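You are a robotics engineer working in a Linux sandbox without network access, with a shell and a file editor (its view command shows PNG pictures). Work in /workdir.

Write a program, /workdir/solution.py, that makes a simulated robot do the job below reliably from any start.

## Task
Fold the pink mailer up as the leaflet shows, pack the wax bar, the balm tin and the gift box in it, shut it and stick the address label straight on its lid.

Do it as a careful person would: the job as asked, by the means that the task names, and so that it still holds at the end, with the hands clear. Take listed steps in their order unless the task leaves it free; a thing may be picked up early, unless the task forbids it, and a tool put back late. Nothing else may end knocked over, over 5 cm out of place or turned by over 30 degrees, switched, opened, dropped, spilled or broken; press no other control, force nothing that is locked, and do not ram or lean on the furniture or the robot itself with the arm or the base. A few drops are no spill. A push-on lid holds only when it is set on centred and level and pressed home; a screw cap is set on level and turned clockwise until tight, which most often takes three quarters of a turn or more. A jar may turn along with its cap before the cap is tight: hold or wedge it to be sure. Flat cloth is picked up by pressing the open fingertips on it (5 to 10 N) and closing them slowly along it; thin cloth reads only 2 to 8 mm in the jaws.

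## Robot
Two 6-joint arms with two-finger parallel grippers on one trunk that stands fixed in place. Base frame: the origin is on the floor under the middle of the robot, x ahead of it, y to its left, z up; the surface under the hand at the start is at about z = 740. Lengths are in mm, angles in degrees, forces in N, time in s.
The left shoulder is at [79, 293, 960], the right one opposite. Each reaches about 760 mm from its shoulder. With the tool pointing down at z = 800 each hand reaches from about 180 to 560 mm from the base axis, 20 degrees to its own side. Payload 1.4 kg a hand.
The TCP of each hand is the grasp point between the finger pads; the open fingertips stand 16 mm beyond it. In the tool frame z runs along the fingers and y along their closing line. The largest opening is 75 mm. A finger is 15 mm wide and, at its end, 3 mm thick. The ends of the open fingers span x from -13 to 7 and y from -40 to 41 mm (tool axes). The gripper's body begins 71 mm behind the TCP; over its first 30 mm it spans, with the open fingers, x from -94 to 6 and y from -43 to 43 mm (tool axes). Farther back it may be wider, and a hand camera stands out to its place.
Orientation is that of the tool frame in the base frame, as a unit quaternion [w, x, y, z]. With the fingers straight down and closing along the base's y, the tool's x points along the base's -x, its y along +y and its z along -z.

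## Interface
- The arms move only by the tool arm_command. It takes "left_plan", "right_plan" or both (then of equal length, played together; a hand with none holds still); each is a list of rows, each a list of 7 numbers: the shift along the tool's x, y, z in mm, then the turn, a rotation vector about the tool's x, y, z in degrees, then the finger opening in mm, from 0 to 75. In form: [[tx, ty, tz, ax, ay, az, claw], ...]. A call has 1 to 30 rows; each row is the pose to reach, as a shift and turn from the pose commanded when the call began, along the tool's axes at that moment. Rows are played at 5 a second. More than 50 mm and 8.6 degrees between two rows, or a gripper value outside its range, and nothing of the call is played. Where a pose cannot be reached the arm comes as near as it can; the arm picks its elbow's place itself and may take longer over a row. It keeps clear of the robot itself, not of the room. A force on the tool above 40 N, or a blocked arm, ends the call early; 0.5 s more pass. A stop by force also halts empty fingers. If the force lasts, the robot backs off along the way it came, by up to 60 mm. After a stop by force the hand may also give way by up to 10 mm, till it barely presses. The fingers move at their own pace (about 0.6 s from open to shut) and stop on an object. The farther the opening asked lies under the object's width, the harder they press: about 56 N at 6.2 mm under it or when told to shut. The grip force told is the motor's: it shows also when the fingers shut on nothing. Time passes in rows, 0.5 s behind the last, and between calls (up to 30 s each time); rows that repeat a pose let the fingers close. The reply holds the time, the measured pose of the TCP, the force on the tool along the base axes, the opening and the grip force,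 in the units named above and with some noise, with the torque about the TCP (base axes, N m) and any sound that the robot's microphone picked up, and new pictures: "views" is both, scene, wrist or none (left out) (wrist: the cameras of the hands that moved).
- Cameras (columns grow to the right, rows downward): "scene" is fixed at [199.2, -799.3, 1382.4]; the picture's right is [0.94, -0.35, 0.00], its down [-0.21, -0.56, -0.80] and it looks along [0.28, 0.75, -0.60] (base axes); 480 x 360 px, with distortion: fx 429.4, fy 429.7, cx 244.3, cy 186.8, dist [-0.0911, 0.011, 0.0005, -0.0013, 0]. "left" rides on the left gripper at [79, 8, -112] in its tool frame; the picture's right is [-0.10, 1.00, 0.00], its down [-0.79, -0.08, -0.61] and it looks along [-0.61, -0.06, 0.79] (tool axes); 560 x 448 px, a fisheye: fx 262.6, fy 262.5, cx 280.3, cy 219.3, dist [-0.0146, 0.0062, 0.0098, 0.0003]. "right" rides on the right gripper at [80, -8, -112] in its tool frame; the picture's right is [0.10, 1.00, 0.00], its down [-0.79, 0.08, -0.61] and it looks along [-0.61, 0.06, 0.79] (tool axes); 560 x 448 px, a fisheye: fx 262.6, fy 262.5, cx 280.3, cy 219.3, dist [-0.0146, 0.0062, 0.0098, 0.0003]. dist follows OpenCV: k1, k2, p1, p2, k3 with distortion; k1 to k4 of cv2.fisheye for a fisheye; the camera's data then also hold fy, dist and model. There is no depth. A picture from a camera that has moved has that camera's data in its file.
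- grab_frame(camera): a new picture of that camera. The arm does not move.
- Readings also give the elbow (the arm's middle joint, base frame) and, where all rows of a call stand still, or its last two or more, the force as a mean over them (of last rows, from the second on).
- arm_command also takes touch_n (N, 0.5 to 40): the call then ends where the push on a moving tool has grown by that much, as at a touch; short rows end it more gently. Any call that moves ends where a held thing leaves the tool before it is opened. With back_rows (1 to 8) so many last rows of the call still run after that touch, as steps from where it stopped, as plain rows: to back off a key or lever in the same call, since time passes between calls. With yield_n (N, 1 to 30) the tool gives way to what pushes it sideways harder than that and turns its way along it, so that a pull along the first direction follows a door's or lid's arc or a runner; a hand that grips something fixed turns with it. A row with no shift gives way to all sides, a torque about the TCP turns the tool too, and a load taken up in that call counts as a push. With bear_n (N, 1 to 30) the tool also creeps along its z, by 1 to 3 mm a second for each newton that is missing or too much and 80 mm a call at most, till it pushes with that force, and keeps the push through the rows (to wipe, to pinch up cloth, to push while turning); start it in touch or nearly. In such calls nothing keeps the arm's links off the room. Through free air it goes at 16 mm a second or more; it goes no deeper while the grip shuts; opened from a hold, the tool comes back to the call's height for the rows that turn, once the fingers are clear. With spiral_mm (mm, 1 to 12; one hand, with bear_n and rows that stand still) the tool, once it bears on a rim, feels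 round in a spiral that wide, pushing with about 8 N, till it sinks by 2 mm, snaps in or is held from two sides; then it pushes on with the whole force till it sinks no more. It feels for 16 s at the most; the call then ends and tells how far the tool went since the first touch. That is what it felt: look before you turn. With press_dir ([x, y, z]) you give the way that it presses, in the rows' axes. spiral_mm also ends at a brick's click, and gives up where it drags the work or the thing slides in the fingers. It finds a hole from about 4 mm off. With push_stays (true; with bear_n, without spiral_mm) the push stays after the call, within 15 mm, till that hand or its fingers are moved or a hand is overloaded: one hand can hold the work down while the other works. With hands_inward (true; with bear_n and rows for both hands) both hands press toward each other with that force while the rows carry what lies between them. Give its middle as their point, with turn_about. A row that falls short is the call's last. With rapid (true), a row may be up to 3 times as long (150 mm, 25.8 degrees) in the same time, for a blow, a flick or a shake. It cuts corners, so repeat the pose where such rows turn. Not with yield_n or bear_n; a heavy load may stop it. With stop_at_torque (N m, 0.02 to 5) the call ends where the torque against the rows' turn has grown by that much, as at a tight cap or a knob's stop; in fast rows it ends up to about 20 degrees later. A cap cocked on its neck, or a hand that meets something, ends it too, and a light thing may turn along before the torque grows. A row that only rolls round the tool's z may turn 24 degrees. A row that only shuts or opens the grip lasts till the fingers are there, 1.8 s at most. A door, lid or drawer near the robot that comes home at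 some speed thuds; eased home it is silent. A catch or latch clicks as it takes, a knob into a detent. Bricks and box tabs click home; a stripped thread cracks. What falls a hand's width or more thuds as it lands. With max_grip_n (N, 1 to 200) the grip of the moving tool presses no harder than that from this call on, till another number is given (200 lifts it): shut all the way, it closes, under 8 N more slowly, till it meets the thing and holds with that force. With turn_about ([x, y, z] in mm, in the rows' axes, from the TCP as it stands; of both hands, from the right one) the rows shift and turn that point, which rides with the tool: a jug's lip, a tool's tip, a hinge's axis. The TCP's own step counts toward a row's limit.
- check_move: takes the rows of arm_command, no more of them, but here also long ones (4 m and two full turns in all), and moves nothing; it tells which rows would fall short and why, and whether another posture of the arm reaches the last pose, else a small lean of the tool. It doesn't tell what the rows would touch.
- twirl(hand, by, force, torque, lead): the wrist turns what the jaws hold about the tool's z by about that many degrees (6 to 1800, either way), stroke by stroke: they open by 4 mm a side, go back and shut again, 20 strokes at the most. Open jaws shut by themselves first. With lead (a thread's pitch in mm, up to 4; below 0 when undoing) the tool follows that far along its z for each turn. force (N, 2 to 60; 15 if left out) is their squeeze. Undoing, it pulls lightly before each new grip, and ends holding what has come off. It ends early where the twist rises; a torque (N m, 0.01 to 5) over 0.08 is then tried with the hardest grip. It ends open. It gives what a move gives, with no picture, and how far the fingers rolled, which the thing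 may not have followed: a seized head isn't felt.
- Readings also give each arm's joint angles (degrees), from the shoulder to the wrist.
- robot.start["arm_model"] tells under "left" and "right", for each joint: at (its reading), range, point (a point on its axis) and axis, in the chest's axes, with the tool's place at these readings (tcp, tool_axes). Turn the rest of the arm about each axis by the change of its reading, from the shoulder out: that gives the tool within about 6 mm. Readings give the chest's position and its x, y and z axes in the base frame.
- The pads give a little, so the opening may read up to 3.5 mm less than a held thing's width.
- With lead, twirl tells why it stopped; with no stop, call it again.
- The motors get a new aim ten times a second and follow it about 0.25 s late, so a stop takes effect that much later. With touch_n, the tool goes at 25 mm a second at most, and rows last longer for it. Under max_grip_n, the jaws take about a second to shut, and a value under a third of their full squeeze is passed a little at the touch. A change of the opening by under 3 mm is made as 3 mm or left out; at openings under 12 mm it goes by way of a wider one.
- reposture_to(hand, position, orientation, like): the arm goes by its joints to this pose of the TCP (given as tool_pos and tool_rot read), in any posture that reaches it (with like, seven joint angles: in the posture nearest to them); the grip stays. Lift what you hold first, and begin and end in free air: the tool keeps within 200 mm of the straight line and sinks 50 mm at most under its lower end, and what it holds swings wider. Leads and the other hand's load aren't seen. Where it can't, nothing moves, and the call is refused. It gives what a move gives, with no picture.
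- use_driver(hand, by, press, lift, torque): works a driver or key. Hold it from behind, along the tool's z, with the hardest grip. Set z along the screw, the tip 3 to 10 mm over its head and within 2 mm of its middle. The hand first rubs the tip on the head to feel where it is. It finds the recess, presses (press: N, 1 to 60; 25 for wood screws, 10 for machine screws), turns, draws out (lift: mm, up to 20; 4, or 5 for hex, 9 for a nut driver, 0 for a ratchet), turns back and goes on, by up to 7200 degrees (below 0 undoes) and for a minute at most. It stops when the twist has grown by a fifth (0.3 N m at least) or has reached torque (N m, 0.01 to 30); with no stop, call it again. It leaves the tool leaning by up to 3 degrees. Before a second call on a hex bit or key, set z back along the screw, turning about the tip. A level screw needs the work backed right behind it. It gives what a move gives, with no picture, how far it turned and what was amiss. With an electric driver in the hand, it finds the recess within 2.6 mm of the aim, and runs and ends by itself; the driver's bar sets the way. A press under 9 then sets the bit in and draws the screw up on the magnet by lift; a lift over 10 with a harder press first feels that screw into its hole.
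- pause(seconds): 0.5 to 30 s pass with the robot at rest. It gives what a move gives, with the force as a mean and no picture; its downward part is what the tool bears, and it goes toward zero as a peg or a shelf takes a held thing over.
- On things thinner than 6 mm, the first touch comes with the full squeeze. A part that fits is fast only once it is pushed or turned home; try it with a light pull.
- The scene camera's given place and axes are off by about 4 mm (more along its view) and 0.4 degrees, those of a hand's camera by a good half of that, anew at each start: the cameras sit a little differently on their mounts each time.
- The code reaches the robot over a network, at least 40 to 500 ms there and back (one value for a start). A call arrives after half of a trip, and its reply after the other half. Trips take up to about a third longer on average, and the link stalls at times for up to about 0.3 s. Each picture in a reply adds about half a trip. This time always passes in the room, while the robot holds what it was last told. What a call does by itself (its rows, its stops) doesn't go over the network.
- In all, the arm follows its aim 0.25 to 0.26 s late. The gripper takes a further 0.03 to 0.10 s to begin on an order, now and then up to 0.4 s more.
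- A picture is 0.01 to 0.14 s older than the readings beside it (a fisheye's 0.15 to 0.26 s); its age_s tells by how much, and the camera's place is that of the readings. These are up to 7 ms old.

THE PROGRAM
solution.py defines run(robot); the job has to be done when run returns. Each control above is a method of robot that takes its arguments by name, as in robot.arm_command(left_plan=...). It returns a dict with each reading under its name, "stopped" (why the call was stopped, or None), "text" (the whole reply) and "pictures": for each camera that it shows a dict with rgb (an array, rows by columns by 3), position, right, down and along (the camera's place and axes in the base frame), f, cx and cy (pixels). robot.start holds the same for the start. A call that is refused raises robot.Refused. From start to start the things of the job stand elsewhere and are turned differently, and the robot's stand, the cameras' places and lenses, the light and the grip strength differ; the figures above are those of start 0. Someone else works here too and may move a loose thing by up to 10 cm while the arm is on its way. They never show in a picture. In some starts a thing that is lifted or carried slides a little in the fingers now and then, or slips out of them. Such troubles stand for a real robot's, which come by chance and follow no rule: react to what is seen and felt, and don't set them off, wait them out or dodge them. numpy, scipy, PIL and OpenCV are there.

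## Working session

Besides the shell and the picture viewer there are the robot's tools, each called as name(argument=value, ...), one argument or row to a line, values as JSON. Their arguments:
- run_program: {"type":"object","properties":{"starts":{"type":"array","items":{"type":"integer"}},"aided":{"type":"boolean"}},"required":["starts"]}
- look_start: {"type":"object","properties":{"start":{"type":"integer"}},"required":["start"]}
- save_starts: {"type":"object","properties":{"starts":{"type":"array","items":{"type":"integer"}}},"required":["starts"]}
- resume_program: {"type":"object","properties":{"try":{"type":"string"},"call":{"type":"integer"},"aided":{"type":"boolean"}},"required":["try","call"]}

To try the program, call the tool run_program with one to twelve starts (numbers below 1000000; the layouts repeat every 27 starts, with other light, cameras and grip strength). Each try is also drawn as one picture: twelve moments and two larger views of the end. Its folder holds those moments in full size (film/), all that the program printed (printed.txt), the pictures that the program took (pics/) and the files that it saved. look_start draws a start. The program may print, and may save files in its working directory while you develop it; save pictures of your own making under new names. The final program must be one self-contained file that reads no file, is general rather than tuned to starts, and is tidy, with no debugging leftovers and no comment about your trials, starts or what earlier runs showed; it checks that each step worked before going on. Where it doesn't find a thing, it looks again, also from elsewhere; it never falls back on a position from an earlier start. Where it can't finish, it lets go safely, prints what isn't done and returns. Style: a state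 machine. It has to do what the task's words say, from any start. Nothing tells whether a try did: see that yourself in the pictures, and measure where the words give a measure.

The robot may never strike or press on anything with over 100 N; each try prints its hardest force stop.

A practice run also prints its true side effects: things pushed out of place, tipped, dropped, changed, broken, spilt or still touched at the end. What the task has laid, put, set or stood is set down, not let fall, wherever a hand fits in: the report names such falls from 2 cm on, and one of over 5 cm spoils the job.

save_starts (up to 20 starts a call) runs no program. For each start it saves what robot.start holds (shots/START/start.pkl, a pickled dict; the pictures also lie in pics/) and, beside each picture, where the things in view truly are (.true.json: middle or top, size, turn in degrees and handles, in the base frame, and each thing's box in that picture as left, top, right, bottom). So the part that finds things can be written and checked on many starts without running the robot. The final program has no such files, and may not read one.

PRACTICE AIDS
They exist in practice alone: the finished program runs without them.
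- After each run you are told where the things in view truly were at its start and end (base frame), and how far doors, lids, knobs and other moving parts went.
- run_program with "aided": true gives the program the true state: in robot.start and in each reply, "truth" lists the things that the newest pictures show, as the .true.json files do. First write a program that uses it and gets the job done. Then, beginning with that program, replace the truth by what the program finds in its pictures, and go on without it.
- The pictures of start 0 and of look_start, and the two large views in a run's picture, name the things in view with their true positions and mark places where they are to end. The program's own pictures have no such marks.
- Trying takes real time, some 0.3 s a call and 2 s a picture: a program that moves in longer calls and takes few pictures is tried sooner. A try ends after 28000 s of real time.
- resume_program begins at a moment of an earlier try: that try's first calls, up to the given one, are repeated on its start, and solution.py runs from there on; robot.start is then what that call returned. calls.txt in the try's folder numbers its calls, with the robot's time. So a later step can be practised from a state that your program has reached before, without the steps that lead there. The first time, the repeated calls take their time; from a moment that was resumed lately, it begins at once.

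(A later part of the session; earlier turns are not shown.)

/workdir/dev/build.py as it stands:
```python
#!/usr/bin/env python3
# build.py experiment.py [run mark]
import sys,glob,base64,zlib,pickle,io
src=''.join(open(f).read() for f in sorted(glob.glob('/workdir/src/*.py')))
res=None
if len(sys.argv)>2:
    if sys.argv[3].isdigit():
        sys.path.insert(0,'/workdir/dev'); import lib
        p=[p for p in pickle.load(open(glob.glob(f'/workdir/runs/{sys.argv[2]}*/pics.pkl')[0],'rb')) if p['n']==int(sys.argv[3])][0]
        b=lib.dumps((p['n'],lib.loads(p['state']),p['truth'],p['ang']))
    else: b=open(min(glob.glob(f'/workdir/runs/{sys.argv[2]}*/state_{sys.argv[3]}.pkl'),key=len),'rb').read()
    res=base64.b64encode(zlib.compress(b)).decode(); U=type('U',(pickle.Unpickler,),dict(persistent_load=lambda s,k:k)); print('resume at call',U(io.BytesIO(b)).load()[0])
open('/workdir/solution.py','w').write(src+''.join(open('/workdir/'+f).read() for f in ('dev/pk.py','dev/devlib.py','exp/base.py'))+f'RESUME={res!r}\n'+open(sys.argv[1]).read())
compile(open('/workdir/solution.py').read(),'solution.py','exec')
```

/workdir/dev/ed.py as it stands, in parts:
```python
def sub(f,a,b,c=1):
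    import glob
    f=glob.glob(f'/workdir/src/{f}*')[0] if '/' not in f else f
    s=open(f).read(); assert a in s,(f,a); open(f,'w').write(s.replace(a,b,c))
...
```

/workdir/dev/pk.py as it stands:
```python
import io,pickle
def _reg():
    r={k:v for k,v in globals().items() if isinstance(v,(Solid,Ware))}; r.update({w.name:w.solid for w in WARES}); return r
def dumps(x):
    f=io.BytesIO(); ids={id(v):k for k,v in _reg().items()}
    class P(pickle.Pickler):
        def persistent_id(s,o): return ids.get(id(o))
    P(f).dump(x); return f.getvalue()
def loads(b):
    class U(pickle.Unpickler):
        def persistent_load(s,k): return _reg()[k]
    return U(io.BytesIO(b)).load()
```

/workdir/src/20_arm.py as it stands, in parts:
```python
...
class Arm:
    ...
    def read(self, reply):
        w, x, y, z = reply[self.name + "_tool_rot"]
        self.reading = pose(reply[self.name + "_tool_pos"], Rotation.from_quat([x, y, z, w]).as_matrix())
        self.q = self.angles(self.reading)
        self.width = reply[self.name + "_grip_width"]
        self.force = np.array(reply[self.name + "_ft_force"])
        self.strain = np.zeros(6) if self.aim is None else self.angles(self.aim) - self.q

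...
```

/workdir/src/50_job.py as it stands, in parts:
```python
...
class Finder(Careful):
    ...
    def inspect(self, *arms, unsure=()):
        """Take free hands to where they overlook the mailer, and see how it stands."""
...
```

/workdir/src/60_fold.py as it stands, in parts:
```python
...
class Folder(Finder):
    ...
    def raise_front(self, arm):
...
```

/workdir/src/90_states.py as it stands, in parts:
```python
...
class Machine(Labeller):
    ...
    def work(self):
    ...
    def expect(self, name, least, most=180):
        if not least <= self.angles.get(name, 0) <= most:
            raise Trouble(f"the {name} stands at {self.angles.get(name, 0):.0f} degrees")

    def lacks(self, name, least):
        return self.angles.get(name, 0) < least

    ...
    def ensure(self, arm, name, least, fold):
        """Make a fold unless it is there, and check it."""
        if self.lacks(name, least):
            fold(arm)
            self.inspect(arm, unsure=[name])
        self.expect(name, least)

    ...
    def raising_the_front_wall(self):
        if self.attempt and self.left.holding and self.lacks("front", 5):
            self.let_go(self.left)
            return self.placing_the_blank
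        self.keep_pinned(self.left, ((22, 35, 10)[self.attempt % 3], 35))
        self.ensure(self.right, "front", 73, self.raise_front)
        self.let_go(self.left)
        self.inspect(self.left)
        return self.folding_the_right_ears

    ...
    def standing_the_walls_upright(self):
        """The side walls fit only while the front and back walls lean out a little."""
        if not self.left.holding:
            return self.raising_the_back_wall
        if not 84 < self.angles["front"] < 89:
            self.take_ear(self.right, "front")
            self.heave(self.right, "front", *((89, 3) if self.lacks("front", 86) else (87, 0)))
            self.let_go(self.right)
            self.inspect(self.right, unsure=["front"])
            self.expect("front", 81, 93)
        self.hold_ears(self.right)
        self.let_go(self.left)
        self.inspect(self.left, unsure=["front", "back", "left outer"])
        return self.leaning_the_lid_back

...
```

```bash
cd /workdir && cat src/40_motion.py src/45_plan.py
```

```text
# ---------------------------------------------------------------- moving

class Trouble(Exception):
    """A step did not go as it should."""


class NoRoom(Trouble):
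    """There is no clear way for a hand."""


class Slipped(Trouble):
    """What the hand carried has left it."""


class Stopped(Trouble):
    """The robot has ended a move early."""


class Stop:
    """A place on a hand's way: its pose, its opening and the force that its fingertips exert."""

    def __init__(self, tool, opening=None, push=(0, 0, 0), angles=None):
        self.tool, self.opening, self.push, self.angles = tool, opening, push, angles or {}


def between(first, last, part):
    """The pose part of the way along the fingertips' straight line."""
    return first @ pose(TIP) @ nudge(difference(first @ pose(TIP), last @ pose(TIP)) * part) @ pose(-TIP)


def eased(run):
    """The rows after the first of a run (rows by arms by values), slowed down toward its end."""
    sizes = np.abs(np.diff(run[..., :6], axis=0) / [1, 1, 1, 2, 2, 2]).max((1, 2)) + 1e-3
    left, rows = np.r_[np.cumsum(sizes[::-1])[::-1], 0], np.arange(len(run))
    marks = [float(rows[-1])]
    while marks[-1] > 1e-6:
        way = np.interp(marks[-1], rows, left)
        marks.append(max(marks[-1] - 1, np.interp(-(way + 0.15 + np.sqrt(1.2 * way)), -left, rows)))
    return np.apply_along_axis(lambda values: np.interp(marks[-2::-1], rows, values), 0, run)


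class Hands:
    """Moves both arms to true poses and takes pictures."""

    def __init__(self, robot):
        self.robot = robot
        self.left, self.right = self.arms = [Arm(name, robot.start) for name in ("left", "right")]
        self.reply = robot.start
        self.clicks = 0
        self.touched = set()    # the folds that the fingers have worked on since the last look

    def call(self, control, **arguments):
        self.reply = getattr(self.robot, control)(**arguments)
        for arm in self.arms:
            arm.read(self.reply)
        self.clicks += sum(line.count("click") for line in self.reply["text"].splitlines() if line.startswith("heard"))
        return self.reply

    def look(self, arm):
        view = View(self.robot.grab_frame(camera=arm.name)["pictures"][arm.name])
        view.arm, view.q, view.slack, view.opening = arm, arm.q, arm.slack, arm.width
        view.told_mount = inverse(arm.reading) @ view.pose
        view.pose = view.reckoned = arm.tool @ arm.true_mount
        return view

    def set_aim(self, arm):
        """Give the motors their aim outright, or the nearest that they accept; after this it is known exactly."""
        aim = arm.aim
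        for part in (0, 0.15, 0.3, 0.6, 1):
            arm.aim = between(aim, arm.reading, part)
            x, y, z, w = Rotation.from_matrix(arm.aim[:3, :3]).as_quat().tolist()
            with suppress(self.robot.Refused):
                return self.call("reposture_to", hand=arm.name, position=arm.aim[:3, 3].tolist(),
                                 orientation=[w, x, y, z], like=np.insert(arm.angles(arm.aim), 2, 0).tolist())
        raise Trouble(f"the {arm.name} arm takes no aim")

    def renew_aims(self, arms):
        for _ in range(4):
            if not any(self.set_aim(arm)["stopped"] for arm in arms):
                return
            arms = self.arms        # a stop takes the aim from both arms
        for arm in self.arms:
            arm.rest_at(arm.tool)
        raise Trouble("the arms are stopped again and again")

    def reposture(self, arm, tool):
        arm.rest_at(tool)
        self.renew_aims([arm])

    def drive(self, plans, openings=None, pushes=None, **options):
        """Play runs of motor angles, openings and forces, five a second."""
        openings = {arm: np.atleast_1d(run) for arm, run in (openings or {}).items()}
        pushes = {arm: np.atleast_2d(run) for arm, run in (pushes or {}).items()}
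        count = max(len(run) for runs in (plans, openings, pushes) for run in runs.values())

        def padded(run):
            return np.asarray(run, float)[np.minimum(np.arange(count), len(run) - 1)]

        tracks = {}
        for arm in {**plans, **openings, **pushes}:
            q = np.clip(padded(plans.get(arm, [arm.wanted])), arm.limits[:, 0] + 3, arm.limits[:, 1] - 3)
            tracks[arm] = ([arm.aim, *arm.aims(q, padded(pushes.get(arm, [arm.push])))],
                           padded(openings.get(arm, [arm.opening])))
        rows = []
        for i in range(count):
            sixes = {arm: difference(aims[i], aims[i + 1]) for arm, (aims, _) in tracks.items()}
            size = max(max(np.linalg.norm(s[:3]) / 48, np.linalg.norm(s[3:]) / 8, 1e-6) for s in sixes.values())
            rows += [{arm: (aims[i] @ nudge(sixes[arm] * part), widths[i]) for arm, (aims, widths) in tracks.items()}
                     for part in steps(0, 1, 1 / size)]
        while rows:
            turns = [max(np.linalg.norm(difference(arm.aim, row[arm][0])[3:]) for arm in row) for row in rows[:30]]
            count = np.sum(np.maximum.accumulate(turns) < 160)
            part, rows = rows[:count], rows[count:]
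            arguments = {arm.name + "_plan": [[*difference(arm.aim, row[arm][0]).tolist(), float(row[arm][1])]
                                              for row in part] for arm in tracks}
            for arm in tracks:
                arm.aim, arm.opening = part[-1][arm]
            reply = self.call("arm_command", **arguments, **options)
            short = [float(way) for way in re.findall(r"short by ([\d.]+) mm", reply["text"])]
            why = reply["stopped"] or ("out of reach" if sum(short) > 25 else "")
            slipped = "left the tool" in why
            if slipped and not any(arm.held for arm in tracks):      # a fold gave way between the fingers
                done = int(re.search(r"\d+", why + " 30").group())
                for arm in tracks:
                    arm.aim = part[:done][-1][arm][0]
                self.renew_aims(self.arms)
                rows = part[min(done, len(part) - 1):] + rows
            elif why:
                for arm in tracks:
                    arm.rest_at(arm.tool)
                self.renew_aims(self.arms)
                raise (Slipped if slipped else Stopped)(f"the arm was stopped: {why}")
            elif short:
                self.renew_aims(tracks)

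    def play(self, runs, **options):
        """Play rows of motor angles, opening and force for each arm, with a gentle end."""
        rows = eased(np.stack([[np.r_[arm.wanted, arm.opening, arm.push], *run] for arm, run in runs.items()], 1))
        self.drive(*[{arm: rows[:, i, part] for i, arm in enumerate(runs)} for part in (slice(6), 6, slice(7, 10))],
                   **options)

    def together(self, ways, stride=20.0, twist=5.0, **options):
        """Take hands along straight lines through their stops, in step with each other."""
        runs = {arm: [] for arm in ways}
        last = {arm: (arm.goal, np.r_[arm.opening, arm.push]) for arm in ways}
        for stops in zip(*ways.values()):
            stops = [stop if isinstance(stop, Stop) else Stop(stop) for stop in stops]
            sixes = [difference(last[arm][0] @ pose(TIP), stop.tool @ pose(TIP)) for arm, stop in zip(ways, stops)]
            size = max(max(np.linalg.norm(six[:3]) / stride, np.linalg.norm(six[3:]) / twist, 1) for six in sixes)
            for arm, stop in zip(ways, stops):
                self.touched.update(stop.angles)
                tool, rest = last[arm]
                last[arm] = stop.tool, np.r_[rest[0] if stop.opening is None else stop.opening, stop.push]
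                parts = steps(0, 1, 1 / size)
                angles = arm.motor_angles(np.array([between(tool, stop.tool, part) for part in parts]))
                runs[arm] += list(np.c_[angles, rest + np.outer(parts, last[arm][1] - rest)])
        self.play(runs, **options)

    def move(self, arm, *stops, **options):
        self.together({arm: stops}, **options)

    def swing(self, targets, openings=None):
        """Take hands to poses through free air, by the joints."""
        changes = {arm: arm.motor_angles(tool) - arm.wanted for arm, tool in targets.items()}
        size = np.abs(np.array([*changes.values()]) / [4, 4, 5, 6, 6, 7]).max() + 1e-6
        self.play({arm: [np.r_[arm.wanted + change * part, (openings or {}).get(arm, arm.opening), 0, 0, 0]
                         for part in steps(0, 1, 1 / size)] for arm, change in changes.items()})
        for arm, change in changes.items():
            if np.abs(arm.strain).max() < 6:
                arm.learn_friction(np.abs(change) > 4)
                continue
            self.renew_aims([arm])
            if np.abs(arm.strain).max() > 6:
                raise Trouble(f"the {arm.name} arm is held up")

    def press(self, arm, force):
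        """Build up a force on what the fingertips touch; an arm whose aim lay much farther off would count as blocked."""
        force = force * min(1, 208 / np.linalg.norm(arm.compliance() @ force))
        self.drive({}, pushes={arm: np.linspace(arm.push, force, 4)[1:]})

    def insist(self, arms, direction, most, tolerance=2.0):
        """Push harder along a direction until the fingertips have got there; gives what is still missing."""
        for attempt in range(6):
            missing = {arm: (apply(arm.goal, TIP) - apply(arm.tool, TIP)) @ direction for arm in arms}
            more = {arm: min(way / (direction @ arm.compliance() @ direction), most - arm.push @ direction, 3)
                    for arm, way in missing.items() if way > tolerance}
            if max(more.values(), default=0) < 0.2 or attempt == 5:
                return max(missing.values())
            self.drive({}, pushes={arm: arm.push + np.outer(steps(0, force, 1), direction) for arm, force in more.items()})

    def steer(self, ways, leeway=24.0, **options):
        """Take hands from stop to stop, and make up by force for what their fingertips fall short."""
        extra = {arm: np.zeros(3) for arm in ways}
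        for stops in zip(*ways.values()):
            self.together({arm: [Stop(stop.tool, stop.opening, stop.push + extra[arm], stop.angles)]
                           for arm, stop in zip(ways, stops)}, stride=3, **options)
            self.note(('steer', *[arm.push.round(1).tolist() for arm in ways]))
            for arm in ways:
                missing = apply(arm.goal, TIP) - apply(arm.tool, TIP)
                if np.linalg.norm(missing) > leeway:
                    raise Trouble(f"the {arm.name} hand is held up")
                extra[arm] += 0.7 * np.linalg.solve(arm.compliance() + np.eye(3), missing)
                extra[arm] *= min(1, 4 / (np.linalg.norm(extra[arm]) + 1e-9))

    def grip(self, arm, opening, **options):
        self.drive({}, {arm: [opening] * 2}, **options)


class Careful(Hands):
    """Chooses among ways by how clear they keep of the room, the mailer and the other arm."""

    AMPLE = 12.0

    def __init__(self, robot):
        super().__init__(robot)
        self.box = None         # the mailer's frame
        self.angles = {}        # its folds
        self.things = {}        # placed solids of what else is on the table
        self.attempt = 0        # how often the present step has failed

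    def other(self, arm):
        return self.left if arm is self.right else self.right

    def leeway(self, arm, stops, beat=-np.inf):
        """The least room (mm) at any of the stops; the search ends once it is down to `beat`."""
        other, least = self.other(arm), self.AMPLE
        for margin in arm.margin([stop.tool for stop in stops]):
            least = min(least, 3 * (margin - 3))
        partner = arm_solids(other, other.goal, other.opening)
        opening, angles = arm.opening, dict(self.angles)
        for stop in stops:
            if least <= beat:
                break
            opening = opening if stop.opening is None else stop.opening
            angles.update(stop.angles)
            solids, boards = arm_solids(arm, stop.tool, opening), mailer_solids(self.box, angles)
            fingers = {name: solids.pop(name) for name in list(solids) if name.startswith(("tip", "finger"))}
            standing = {name: board for name, board in boards.items()
                        if name not in stop.angles and apply(board[1], board[0].middle)[2] > TABLE_Z + 5}
            least = gap({**solids, **fingers}, {**partner, **PLATFORM}, least + 8)[0] - 8
            least = gap(solids, {**boards, **TABLE, **self.things}, least)[0]
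            least = gap(fingers, {**standing, **self.things}, least - 6)[0] + 6
        return least

    def roomiest(self, arm, way, *choices, least=-5.0):
        """The choices, preferred ones first, for which way(*choice) leaves the most room."""
        best, most = None, -np.inf
        for choice in itertools.product(*choices):
            room = self.leeway(arm, way(*choice), most + 1)
            if room > most + 1:
                best, most = choice, room
        if most < least - 2 * self.attempt:
            raise NoRoom(f"there is no room for the {arm.name} hand")
        return best

    def reach(self, arm, tool, opening=None):
        """Bring a free hand to a pose, by a detour where the direct way is tight."""
        opening = arm.opening if opening is None else opening

        def corners(rise, back, out):
            aside = shift(-back, arm.side * out, rise)
            return [self.reachable(arm, aside @ end) for end in (arm.goal, tool) if rise or back or out] + [tool]

        def way(*detour):
            qs = [arm.wanted, *arm.motor_angles(np.array(corners(*detour)))]
            return [Stop(arm.true_pose(a + (b - a) * part), opening) for a, b in zip(qs, qs[1:])
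                    for part in steps(0, 1, 1 / (np.abs((b - a) / [4, 5, 6, 8, 10, 15]).max() + 1e-6))]

        least = min(self.leeway(arm, [Stop(arm.goal, opening)]), 0) - 5
        for corner in corners(*self.roomiest(arm, way, (0, 60, 130), (0, 60), (0, 80), least=least)):
            self.swing({arm: corner}, {arm: opening})

    def reachable(self, arm, tool, about=TIP, margin=8.0):
        """The pose, with the fingers swung away from the shoulder as far as the reach asks."""
        point = apply(tool, about)
        axis = unit(np.cross(point - arm.base, Z))
        options = np.array([turn(axis, angle, point) @ tool for angle in range(0, 60, 2)])
        return options[np.argmax(np.minimum(arm.margin(options), margin) - 0.3 * np.arange(len(options)))]
```

```bash
cd /workdir && for r in 138_start303 138_start320 148_start1018 142_start1005 133_start274; do echo "== $r"; awk '/mark standing_the_walls/{p=1} p{print} /mark packing0/{exit}' runs/$r/log.txt | grep -v "^    " | cut -c1-120 | grep "mark\|!!\|heard\|front=" | head -24; done; echo; awk '/mark raising_the_front/{p=1} p{print} /mark folding_the_right/{exit}' runs/138_start303/log.txt | cut -c1-170;  awk '/mark raising_the_front/{p=1} p{print} /mark folding_the_right/{exit}' runs/156_start4027/log.txt | cut -c1-170
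```

```text
== 138_start303
== mark standing_the_walls_upright 270 t 638.2
[273] gripped [415.0, -8.0, 741.0] 2.0 0 front=69.6 RFE=89 RBE=83 RO=39 | r (-40,-90,43) (-2,0,-1) F(-1,-2,1) w2
[274] ('heaved', 89) [415.0, -8.0, 741.0] 1.0 0 front=88.3 | r (-27,-89,36) (-1,1,-1) F(-1,0,3) w2
[280] seen (416,-10,1) [ 0.3 -2.7 -0.7] sh0.99 front=82/82
[284] shut [414.0, -8.0, 741.0] 1.0 0 front=82.0 back=88.3 RBE=88 RO=12 | l (29,91,32) (-5,1,-3) F(0,0,3) w2 r (11,-83,4
== mark leaning_the_lid_back 291 t 683.2
== mark rolling_the_left_wall 298 t 704.4
[303] rolled front=82.5 LFE=90 LT=70 LI=74 | l (30,76,36) (-1,-1,1) F(-2,1,2) w41
[313] pinched front=83.7 LT=75 LI=105 | l (31,86,17) (-3,-3,-3) F(1,-2,26) w9
  ! 314 heard: click, click
[315] 4 front=87.1 LT=89 LI=90 | l (34,84,21) (0,-5,1) F(0,-1,13) w15
[324] seen (416,-10,0) [ 2.1 -2.9 -0.6] sh0.97 front=87/88 LO=90/90 LT=90/90 LI=90/91 RFE=84 RBE=79 RO=18
== mark rolling_the_right_wall 324 t 759.7
[328] upright [414.0, -5.0, 742.0] 1.0 0 front=87.7 back=86.0 RO=90 RT=5 RI=4 | l (27,93,35) (0,0,-1) F(-1,-1,13) w9 r (
  ! 356 heard: click, click
== mark packing0 366 t 838.1
== 138_start320
== mark standing_the_walls_upright 257 t 568.7
[261] ('heaved', 89) [425.0, 9.0, 741.0] -1.0 0 front=87.7 LO=12 | r (-27,-90,34) (-2,0,-2) F(-2,-1,3) w2
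[267] seen (425,11,-1) [ 0.8 -0.  -0.4] sh0.99 front=82/82 LBE=90/90 LO=24/24
[271] shut [425.0, 8.0, 741.0] -1.0 0 front=82.0 LO=25 RBE=90 RO=34 | r (17,-87,8) (2,3,2) F(0,-1,10) w2
== mark leaning_the_lid_back 278 t 612.8
== mark rolling_the_left_wall 285 t 633.7
[289] upright front=73.7 back=89.4 LO=90 LT=8 LI=7 | l (29,88,118) (-2,-1,-1) F(-2,2,0) w11
[290] rolled front=74.3 LFE=89 LT=50 LI=88 | l (34,73,40) (3,-5,5) F(-2,1,3) w42
[295] squared front=75.0 LT=42 LI=107 | l (41,78,28) (7,2,8) F(-2,0,26) w37
[303] pinched front=80.2 LT=57 LI=122 | l (41,90,27) (7,1,7) F(-4,1,27) w8
[305] 4 front=80.8 LI=113 | l (42,85,30) (8,-4,10) F(-2,-3,13) w16
[311] pinched front=81.4 LT=60 LI=120 | l (40,90,26) (6,1,6) F(-2,-1,28) w8
[313] 4 front=82.0 LT=70 LI=102 | l (43,85,29) (9,-4,9) F(-1,-3,14) w16
[319] pinched front=82.5 LI=111 | l (40,90,25) (6,1,5) F(-1,-1,28) w9
!! Trouble while rolling the left wall: the tabs do not click home.
== mark rolling_the_left_wall+ 384 t 791.3
[386] upright [426.0, 9.0, 741.0] -1.0 0 front=91.7 LFE=142 LO=76 LT=18 LI=97 | l (43,80,63) (12,7,17) F(-6,6,11) w54
[397] pinched [429.0, 7.0, 741.0] -2.0 0 front=86.0 LFE=90 LO=90 LT=59 LI=120 | l (45,87,30) (11,-2,10) F(-2,1,27) w8
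  ! 422 heard: click, click
[423] 6 front=87.1 LT=90 LI=91 | l (43,84,26) (9,-5,6) F(2,-2,11) w16
[432] seen (430,10,-2) [ 0.8 -0.4 -0.6] sh0.97 front=89/88 LFE=90/90 LBE=90/90 LO=90/90 LT=90/89 LI=90/92
== mark rolling_the_right_wall 432 t 872.4
[435] rolled [431.0, 7.0, 742.0] -1.0 0 front=87.7 RT=98 RI=43 | r (31,-75,36) (0,3,1) F(-1,-1,3) w41
[445] pinched [431.0, 8.0, 741.0] -1.0 0 front=86.6 back=87.1 RT=71 RI=109 | r (33,-87,19) (-1,2,-1) F(2,0,26) w9
== 148_start1018
== mark standing_the_walls_upright 272 t 615.8
[276] ('heaved', 89) [416.0, -1.0, 742.0] 0.0 0 front=88.9 | r (-27,-89,35) (-1,1,-2) F(-1,-1,2) w2
[282] seen (416,0,0) [ 0.9  0.3 -0.8] sh0.99 front=83/83
[286] shut [417.0, -1.0, 741.0] 1.0 0 front=82.5 back=88.9 RBE=91 RO=35 | l (29,90,34) (2,2,0) F(-2,0,8) w2 r (17,-86,8)
== mark leaning_the_lid_back 293 t 660.7
[300] seen (421,1,-2) [1.3 0.1 0.3] sh0.99 front=79/82 lid=-30 LFE=93 RFE=93/88
== mark rolling_the_left_wall 300 t 682.1
[305] rolled [420.0, 1.0, 741.0] -2.0 0 front=83.1 LFE=89 LO=88 LT=88 LI=54 | l (31,76,36) (0,-2,1) F(-1,-1,2) w41
[307] squared front=84.2 LT=92 LI=60 | l (33,80,21) (-1,4,1) F(-1,1,28) w39
[315] pinched front=83.7 LT=70 LI=105 | l (33,91,22) (-1,2,2) F(-2,3,34) w12
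  ! 323 heard: click, click
[325] 4 front=87.1 LI=89 | l (38,86,25) (4,-3,5) F(-3,-1,18) w16
[334] seen (421,0,-2) [ 1.6 -1.2 -0.5] sh0.98 front=91/88 LO=90/90 LT=90/90 LI=90/90 RFE=88
== mark rolling_the_right_wall 334 t 747.9
[338] upright [421.0, 0.0, 742.0] -2.0 0 front=87.7 RO=90 RT=7 RI=6 | l (29,91,38) (1,-1,2) F(-1,1,12) w9 r (30,-88,120)
  ! 343 heard: click, click
[348] 4 [422.0, 0.0, 741.0] -2.0 0 front=88.3 back=88.3 RT=90 RI=90 | r (34,-83,21) (0,6,1) F(-1,0,22) w16
== mark packing0 357 t 800.9
== 142_start1005
== mark standing_the_walls_upright 285 t 652.3
[288] gripped [415.0, -8.0, 741.0] 2.0 0 front=67.2 LBE=88 RFE=89 RO=35 | r (-41,-92,45) (-2,-2,0) F(0,-2,4) w2
[289] ('heaved', 89) [414.0, -8.0, 741.0] 2.0 0 front=86.9 RBE=83 | r (-25,-90,40) (0,0,3) F(-1,-1,6) w2
[295] seen (411,-10,2) [-3.6 -2.6 -0.7] sh1.00 front=82/83
[299] shut front=83.1 RFE=83 RO=8 | r (9,-90,1) (-6,0,-5) F(0,0,9) w2
== mark leaning_the_lid_back 306 t 698.8
== mark rolling_the_left_wall 313 t 719.2
  ! 323 heard: click, click
[330] 4 front=83.6 LT=86 LI=93 | l (34,83,23) (0,-6,3) F(-2,-2,15) w16
[339] seen (410,-12,3) [-2.5 -3.1 -0.4] sh0.97 front=87/87 LO=90/90 LT=90/87 LI=90/94 RBE=75 RO=13
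== mark rolling_the_right_wall 339 t 773.9
[341] upright [412.0, -8.0, 742.0] 3.0 0 front=87.7 back=85.3 RBE=90 RO=90 RT=5 RI=4 | l (32,91,35) (-1,-3,-1) F(-1,-1,1
[352] pinched [412.0, -8.0, 741.0] 3.0 0 front=87.1 RT=72 RI=108 | r (19,-72,7) (-15,17,-13) F(3,5,21) w9
  ! 353 heard: click, click
[354] 4 front=87.7 back=87.7 RT=91 RI=88 | r (23,-81,10) (-11,8,-10) F(4,4,8) w15
== mark <lambda> 363 t 825.6
== mark None 363 t 825.6
== mark end 363 t 825.6
== 133_start274
== mark standing_the_walls_upright 256 t 613.0
[260] ('heaved', 89) front=88.9 | r (-27,-90,36) (-2,0,-1) F(-2,0,4) w2
[266] seen (417,-18,1) [ 1.1 -2.3 -0.4] sh0.99 front=84/84 LBE=88/88
[270] shut front=83.7 RBE=91 RO=36 | r (18,-86,10) (3,4,4) F(0,1,9) w2
== mark leaning_the_lid_back 277 t 660.2
== mark rolling_the_left_wall 284 t 681.4
[289] rolled [419.0, -16.0, 741.0] 0.0 0 front=84.3 LFE=90 LT=92 LI=49 | l (30,75,36) (-1,-2,0) F(0,0,3) w42
[291] squared front=84.9 LT=94 LI=57 | l (29,70,19) (-5,-6,-1) F(1,-2,24) w39
  ! 302 heard: click, click
[304] pinched [419.0, -15.0, 741.0] 0.0 0 front=87.1 back=87.7 LT=80 LI=100 | l (31,85,17) (-3,-2,-3) F(-3,-2,27) w9
== mark rolling_the_right_wall 315 t 746.6
[319] upright [420.0, -15.0, 742.0] 0.0 0 front=87.7 RO=90 RT=7 RI=6 | l (29,88,36) (0,-3,0) F(0,-1,11) w9 r (29,-89,119
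[335] pinched front=87.1 back=86.6 RT=74 RI=98 | r (32,-83,21) (-2,4,1) F(-1,-1,29) w16
  ! 360 heard: click, click
[361] 14 front=88.3 back=88.3 RT=91 RI=88 | r (36,-84,24) (2,3,4) F(0,2,14) w16
[365] carried [415.0, -36.0, 742.0] 1.0 0 front=89.4 | l (23,86,36) (-6,-3,0) F(-1,0,4) w9 r (23,-92,35) (-5,-6,0) F(-2,
== mark packing0 371 t 848.7

== mark raising_the_front_wall 71 t 136.6
[76] seen (444,-116,4) [-0.4 -0.9 -0.3] sh0.99 
[81] ('toe', -2.1, -1.1, 1.6) [442.0, -115.0, 741.0] 4.0 0  | l (50,18,1) (-2,-3,-7) F(5,-2,24) w60 r (-91,-65,5) (0,-10,4) F(-9,0,1) w60
[83] under [443.0, -115.0, 741.0] 4.0 0 front=7.5 | r (-98,-51,19) (-3,-5,0) F(-11,-2,4) w60
[84] over [451.0, -112.0, 741.0] 8.0 0 front=65.6 | l (55,25,6) (4,3,-2) F(3,-2,18) w60 r (-57,-51,54) (4,-2,2) F(-4,1,0) w29
[85] ('front', 90, 1.0) front=92.5 | r (-35,-48,54) (12,2,8) F(-5,0,2) w22
[86] ('front', 110, np.float64(1.0)) front=112.0 | r (-20,-47,51) (10,2,6) F(-4,2,3) w22
[87] ('front', 127, np.float64(1.0)) front=129.4 | r (-8,-47,44) (9,3,6) F(-4,2,4) w21
[88] ('front', 146, np.float64(1.0)) front=137.0 LFE=-4 RFE=-4 | r (-6,-47,35) (-1,2,9) F(-5,0,9) w21
[90] peak front=137.8 | r (-7,-47,34) (-1,2,8) F(-5,0,14) w21
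[96] seen (454,-111,8) [ 2.3  0.8 -0. ] sh0.99 front=76/78
[101] seen (454,-112,8) [ 2.1 -0.3 -0. ] sh0.98 
== mark folding_the_right_ears 101 t 207.6
== mark raising_the_front_wall 54 t 94.1
[59] seen (452,-146,4) [-0.8  2.  -0. ] sh0.99 
[64] ('toe', 0.7, -4.7, 1.0) [456.0, -145.0, 741.0] 6.0 0  | l (46,23,6) (-5,2,-2) F(5,-4,14) w61 r (-88,-59,5) (4,-4,1) F(-7,-1,-1) w61
[66] under [461.0, -145.0, 741.0] 9.0 0  | l (47,26,6) (-5,5,-2) F(5,-2,16) w60 r (-30,-55,71) (65,-9,48) F(-1,0,2) w60

!! Trouble while raising the front wall: the front has slipped off the finger.
[73] seen (462,-142,10) [1.  0.5 0. ] sh1.00 
== mark raising_the_front_wall+ 73 t 136.5
== mark placing_the_blank+ 75 t 143.7
[79] seen (462,-142,9) [0.8 0.9 0.1] sh0.99 
   place [ 470. -138.    0.    7.   16.]
[83] ('steer', [3.6, 0.6, -7.0], [-3.7, 0.4, -7.0]) [464.0, -142.0, 741.0] 1.0 0  | l (28,143,3) (-4,2,-2) F(-5,2,8) w0 r (-25,-134,4) (-11,2,-1) F(4,0,6) w0
[84] ('steer', [3.9, 0.6, -6.9], [-2.9, 0.4, -7.4]) [464.0, -142.0, 742.0] 0.0 0  | l (29,143,3) (-3,3,-2) F(-4,-1,8) w0 r (-26,-133,4) (-12,2,-1) F(1,-1,5) w0
[85] ('steer', [4.2, 0.4, -6.8], [-2.1, 0.4, -7.8]) [467.0, -142.0, 741.0] -1.0 0  | l (40,141,4) (8,1,-1) F(0,-2,3) w0 r (-25,-133,4) (-11,3,-1) F(0,0,5) w0
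[86] ('steer', [3.5, 0.3, -6.4], [-1.3, 0.3, -8.2]) [468.0, -142.0, 742.0] -1.0 0  | l (60,140,5) (29,0,0) F(3,-2,1) w0 r (-26,-133,4) (-12,2,-1) F(0,1,4) w0
[86] dragged  |
[92] seen (467,-140,-1) [-0.6  0.2  0. ] sh0.99 
   place [ 470. -138.    0.   15.   16.]
== mark raising_the_front_wall++ 92 t 179.8
[97] seen (469,-140,-1) [ 0.2  0.8 -0.3] sh0.99 
[102] ('toe', 0.6, -6.6, 1.3) [475.0, -140.0, 741.0] 3.0 0  | l (47,38,5) (-2,2,-2) F(6,-3,16) w60 r (-86,-61,5) (6,-6,1) F(-8,-1,-1) w61
[104] under [475.0, -140.0, 742.0] 3.0 0 front=10.3 | r (-87,-51,26) (8,-5,4) F(-8,1,-4) w61
[105] over [478.0, -141.0, 742.0] 4.0 0 front=67.3 | l (48,39,7) (-2,4,-1) F(1,-1,16) w60 r (-53,-53,59) (8,-4,4) F(-5,0,0) w29
[106] ('front', 90, 1.0) [478.0, -141.0, 741.0] 4.0 0 front=95.7 | r (-30,-50,60) (17,-1,10) F(-4,-1,2) w20
[107] ('front', 110, np.float64(1.0)) front=113.6 | r (-15,-48,56) (16,1,9) F(-4,1,3) w20
[108] ('front', 127, np.float64(1.0)) front=130.3 | r (-2,-48,48) (15,2,7) F(-4,1,3) w20
[109] ('front', 146, np.float64(1.0)) front=137.8 LFE=-6 RFE=-6 | r (-1,-50,38) (4,-1,9) F(-4,-1,8) w20
[112] peak front=142.2 LFE=-15 RFE=-15 | r (0,-49,35) (6,0,7) F(-6,2,10) w21
[118] seen (479,-138,5) [1.  0.7 0.1] sh0.99 front=76/76 LFE=0/-4 RFE=-7/-4
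[123] seen (478,-138,5) [-0.4  0.6  0.3] sh0.99 LFE=-0/-4 RFE=-1/-4
== mark folding_the_right_ears 123 t 249.5
```

```bash
cd /workdir && cat dev/ed.py dev/final.py; cat runs/1[4-6]*/printed.txt runs/1[4-6]*/log.txt 2>/dev/null | grep "Trouble while" | sed 's/^!! //; s/[0-9]\+/N/g; s/Trouble while //' | cut -c1-110 | sort | uniq -c | sort -rn | head -50
```

```text
def sub(f,a,b,c=1):
    import glob
    f=glob.glob(f'/workdir/src/{f}*')[0] if '/' not in f else f
    s=open(f).read(); assert a in s,(f,a); open(f,'w').write(s.replace(a,b,c))
def between(f,a,b,new):
    import glob
    f=glob.glob(f'/workdir/src/{f}*')[0] if '/' not in f else f
    s=open(f).read(); i=s.index(a); k=s.index(b,i) if b else len(s); open(f,'w').write(s[:i]+new+s[k:])
#!/usr/bin/env python3
"""Build the final solution.py."""
import ast, builtins, glob, re, sys
HEAD = '''"""Fold the pink mailer, pack the wax bar, the balm tin and the gift box in it, shut it and label it.

The hands' cameras first calibrate the soft arms on the flat blank. From then on a folded model of the mailer is
fitted to their pictures after each step; every move is planned on it, and it shows whether the step has worked.
The steps are the states of Machine, at the end of this file.
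"""
'''
TAIL = '''

def run(robot):
    Machine(robot).work()
'''
s = ''.join(open(f).read() for f in sorted(glob.glob('/workdir/src/*.py')))
s = re.sub(r'^ *(log|self\.note|self\.tracked|self\.located|self\.reached)\(.*\)\n', '', s, flags=re.M)
s = s.replace('        self.clicks += 2 * DRY\n', '').replace(' and not DRY', '').replace(' or DRY', '')
s = HEAD + s + TAIL
assert 'DRY' not in s and 'traceback' not in s and 'truth' not in s
out = sys.argv[1] if len(sys.argv) > 1 else '/workdir/solution.py'
open(out, 'w').write(s)
tree = ast.parse(s)
loads = [n.id for n in ast.walk(tree) if isinstance(n, ast.Name) and isinstance(n.ctx, ast.Load)]
attrs = [n.attr for n in ast.walk(tree) if isinstance(n, ast.Attribute) and isinstance(n.ctx, ast.Load)]
stored = {n.id for n in ast.walk(tree) if isinstance(n, ast.Name) and not isinstance(n.ctx, ast.Load)}
defs = {n.name for n in ast.walk(tree) if isinstance(n, (ast.FunctionDef, ast.ClassDef))}
args = {n.arg for n in ast.walk(tree) if isinstance(n, ast.arg)}
imported = {(a.asname or a.name) for n in ast.walk(tree) if isinstance(n, (ast.Import, ast.ImportFrom)) for a in n.names}
exc = {n.name for n in ast.walk(tree) if isinstance(n, ast.ExceptHandler)}
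print('undefined', set(loads) - stored - defs - args - imported - exc - set(dir(builtins)))
print('unused', {n for n in (stored | defs | imported) - set(loads) - set(attrs) if not n.startswith('_')})
print('unread attributes', {n.attr for n in ast.walk(tree) if isinstance(n, ast.Attribute) and isinstance(n.ctx, ast.Store)} - set(attrs))
own = {n.attr for n in ast.walk(tree) if isinstance(n, ast.Attribute) and isinstance(n.value, ast.Name) and n.value.id in ('self', 'arm') and isinstance(n.ctx, ast.Load)}
print('unset attributes', own - defs - stored - {n.attr for n in ast.walk(tree) if isinstance(n, ast.Attribute) and isinstance(n.ctx, ast.Store)})
for f in ast.walk(tree):
    if isinstance(f, ast.FunctionDef):
        l = {n.id for n in ast.walk(f) if isinstance(n, ast.Name) and isinstance(n.ctx, ast.Load)}
        st = {n.id for n in ast.walk(f) if isinstance(n, ast.Name) and isinstance(n.ctx, ast.Store)} | {a.arg for a in f.args.args + f.args.kwonlyargs}
        if st - l - {'_', 'self'}: print('unused local', f.name, st - l - {'_', 'self'})
print('lines', s.count('\n'), 'longest', max(map(len, s.split('\n'))), 'over 130:', sum(len(l) > 130 for l in s.split('\n')))
     17 pressing the lid shut: the lid stands at N degrees.
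     14 folding the right ears: the right front ear stands at N degrees.
     10 packing: the balm tin has been moved.
      9 standing the walls upright: the front stands at N degrees.
      9 raising the front wall: the front has slipped off the finger.
      7 folding the right ears: the finger does not bear on the right back ear.
      6 squaring the wings: there is no room for the left hand.
      6 packing: the wax bar has been moved.
      5 raising the left side: the left outer stands at N degrees.
      4 raising the front wall: the arm was stopped: stopped in row N (left hand): the arm was blocked (hand on someth
      4 packing: the arm was stopped: stopped in row N (left hand): the held thing left the tool; the commanded pose i
      3 rolling the right wall: the right wall is not between the fingers.
      3 raising the front wall: the front stands at N degrees.
      3 placing the blank: the blank does not come along.
      3 finding the mailer: the pictures of the blank do not agree.
      2 tucking the flap in: the right arm takes no aim.
      2 rolling the right wall: the tabs do not click home.
      2 rolling the left wall: the arm was stopped: stopped in row N (right hand): the force on the tool passed its li
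      2 packing: the gift box has been moved.
      2 folding the left ears: the left front ear stands at N degrees.
      1 tucking the flap in: the arm was stopped: stopped in row N (right hand): the force on the tool passed its limi
      1 standing the walls upright: the right hand has shut on N mm.
      1 squaring the wings: there is no room for the right hand.
      1 folding the left ears: the left front ear stands at -N degrees.
```

```bash
cd /workdir && grep -H "standing the walls upright\|raising the front wall: the front stands" runs/1[4-6]*/printed.txt runs/1[4-6]*/log.txt | cut -c1-160 | grep -v 6025; for r in 156_start4029 148_start1018 142_start1005; do awk '/mark raising_the_front/{p=1} p{print} /mark folding_the_right/{exit}' runs/$r/log.txt | grep "peak\|over\|seen\|!!" | cut -c1-150; echo; done
```

```text
runs/141_start1005/printed.txt:Trouble while standing the walls upright: the right hand has shut on 0 mm.
runs/141_start1005/printed.txt:Trouble while standing the walls upright: the front stands at 66 degrees.
runs/141_start1005/printed.txt:Trouble while standing the walls upright: the front stands at 66 degrees.
runs/141_start1005/printed.txt:Trouble while standing the walls upright: the front stands at 66 degrees.
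runs/141_start1005/printed.txt:Trouble while standing the walls upright: the front stands at 66 degrees.
runs/141_start1005/printed.txt:Not done: standing the walls upright, and the steps after it.
runs/142_start1005/log.txt:!! Trouble while raising the front wall: the front stands at 49 degrees.
runs/148_start1018/log.txt:!! Trouble while raising the front wall: the front stands at 72 degrees.
runs/156_start4029/log.txt:!! Trouble while raising the front wall: the front stands at 50 degrees.
[72] seen (438,-114,5) [-3.1  0.  -0.4] sh0.99 
[80] over [449.0, -111.0, 741.0] 10.0 0 front=61.8 | l (55,26,6) (4,5,-2) F(2,-4,15) w60 r (-58,-52,54) (3,-3,3) F(-7,-2,3) w30
[86] peak  |
[92] seen (452,-109,12) [-1.2 -0.5 -0. ] sh1.00 front=50/50
!! Trouble while raising the front wall: the front stands at 50 degrees.
[95] seen (456,-108,12) [ 3.1 -0.6 -0.1] sh1.00 
[98] over front=87.3 | r (-53,-55,56) (8,-6,2) F(-5,0,-2) w29
[104] peak front=146.4 LFE=-26 RFE=-26 | r (-12,-53,33) (-7,-4,4) F(-7,0,12) w22
[110] seen (456,-106,12) [ 3.1  0.7 -0. ] sh1.00 front=87/87 LFE=-12/-13 RFE=-13/-13
[115] seen (454,-107,12) [1.1 0.2 0.2] sh0.99 

[72] seen (417,-6,-3) [ 0.1  1.6 -0.1] sh1.00 
[80] over [428.0, -11.0, 741.0] 2.0 0 front=53.1 | l (49,16,9) (-2,-5,2) F(-1,-2,19) w60 r (-65,-58,50) (-4,-9,-4) F(-8,-6,4) w31
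[86] peak front=124.2 | r (-11,-44,38) (-6,5,10) F(-6,-2,15) w21
[95] seen (431,-7,3) [ 1.7  1.3 -0.1] sh1.00 front=72/70
!! Trouble while raising the front wall: the front stands at 72 degrees.
[98] seen (432,-7,3) [ 2.3  1.2 -0.2] sh1.00 
[101] over front=72.5 | r (-61,-49,54) (0,0,0) F(0,0,1) w29
[107] peak  | r (-16,-48,39) (-10,1,10) F(-9,-5,18) w21
[113] seen (432,-7,3) [ 2.2  1.5 -0.1] sh1.00 front=87/82 RFE=5
[118] seen (430,-8,3) [ 0.5  0.4 -0.1] sh1.00 front=92/82

[75] seen (436,-118,5) [-4.4 -0.4 -0.3] sh1.00 
[83] over [448.0, -113.0, 741.0] 10.0 0 front=60.2 | l (54,26,7) (2,5,-1) F(1,-3,16) w60 r (-59,-51,52) (2,-2,3) F(-6,0,1) w30
[89] peak  |
[95] seen (448,-114,10) [-1.6 -1.2 -0.3] sh1.00 front=49/49
!! Trouble while raising the front wall: the front stands at 49 degrees.
[98] seen (452,-112,10) [ 2.9 -0.2 -0.1] sh1.00 
[101] over front=94.2 | r (-47,-56,61) (14,-7,7) F(-4,0,0) w30
[107] peak front=147.3 LFE=-28 RFE=-28 | r (-8,-55,34) (-3,-5,5) F(-5,0,12) w21
[113] seen (452,-113,11) [ 2.4 -0.4  0.1] sh1.00 front=87/88 LFE=-14/-15 RFE=-15/-15
[118] seen (452,-113,11) [ 1.8 -0.3  0.2] sh1.00 
```

```bash
cd /workdir && python3 - <<'E'
exec(open('dev/ed.py').read())
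sub('90','''        self.ensure(self.right, "front", 73, self.raise_front)
''','''        self.ensure(self.right, "front", 45, self.raise_front)
        if self.lacks("front", 80):     # it has sprung back too far to stay upright later
            self.raise_front(self.right)
            self.inspect(self.right, unsure=["front"])
        self.expect("front", 73)
''')
sub('90','self.expect("front", 81, 93)','self.expect("front", 81 - 2 * self.attempt, 93 + self.attempt)')
E
cat > exp/topack.py <<'E'
def experiment(j):
    first=getattr(j,j.state) if getattr(j,'state',None) else None
    d=dict(packing=lambda s:None)
    if first: d['finding_the_mailer']=lambda s:first
    j.__class__=type('J',(Job,),d)
    j.work()
E
python3 dev/build.py exp/topack.py
```

```text
(no output)
```

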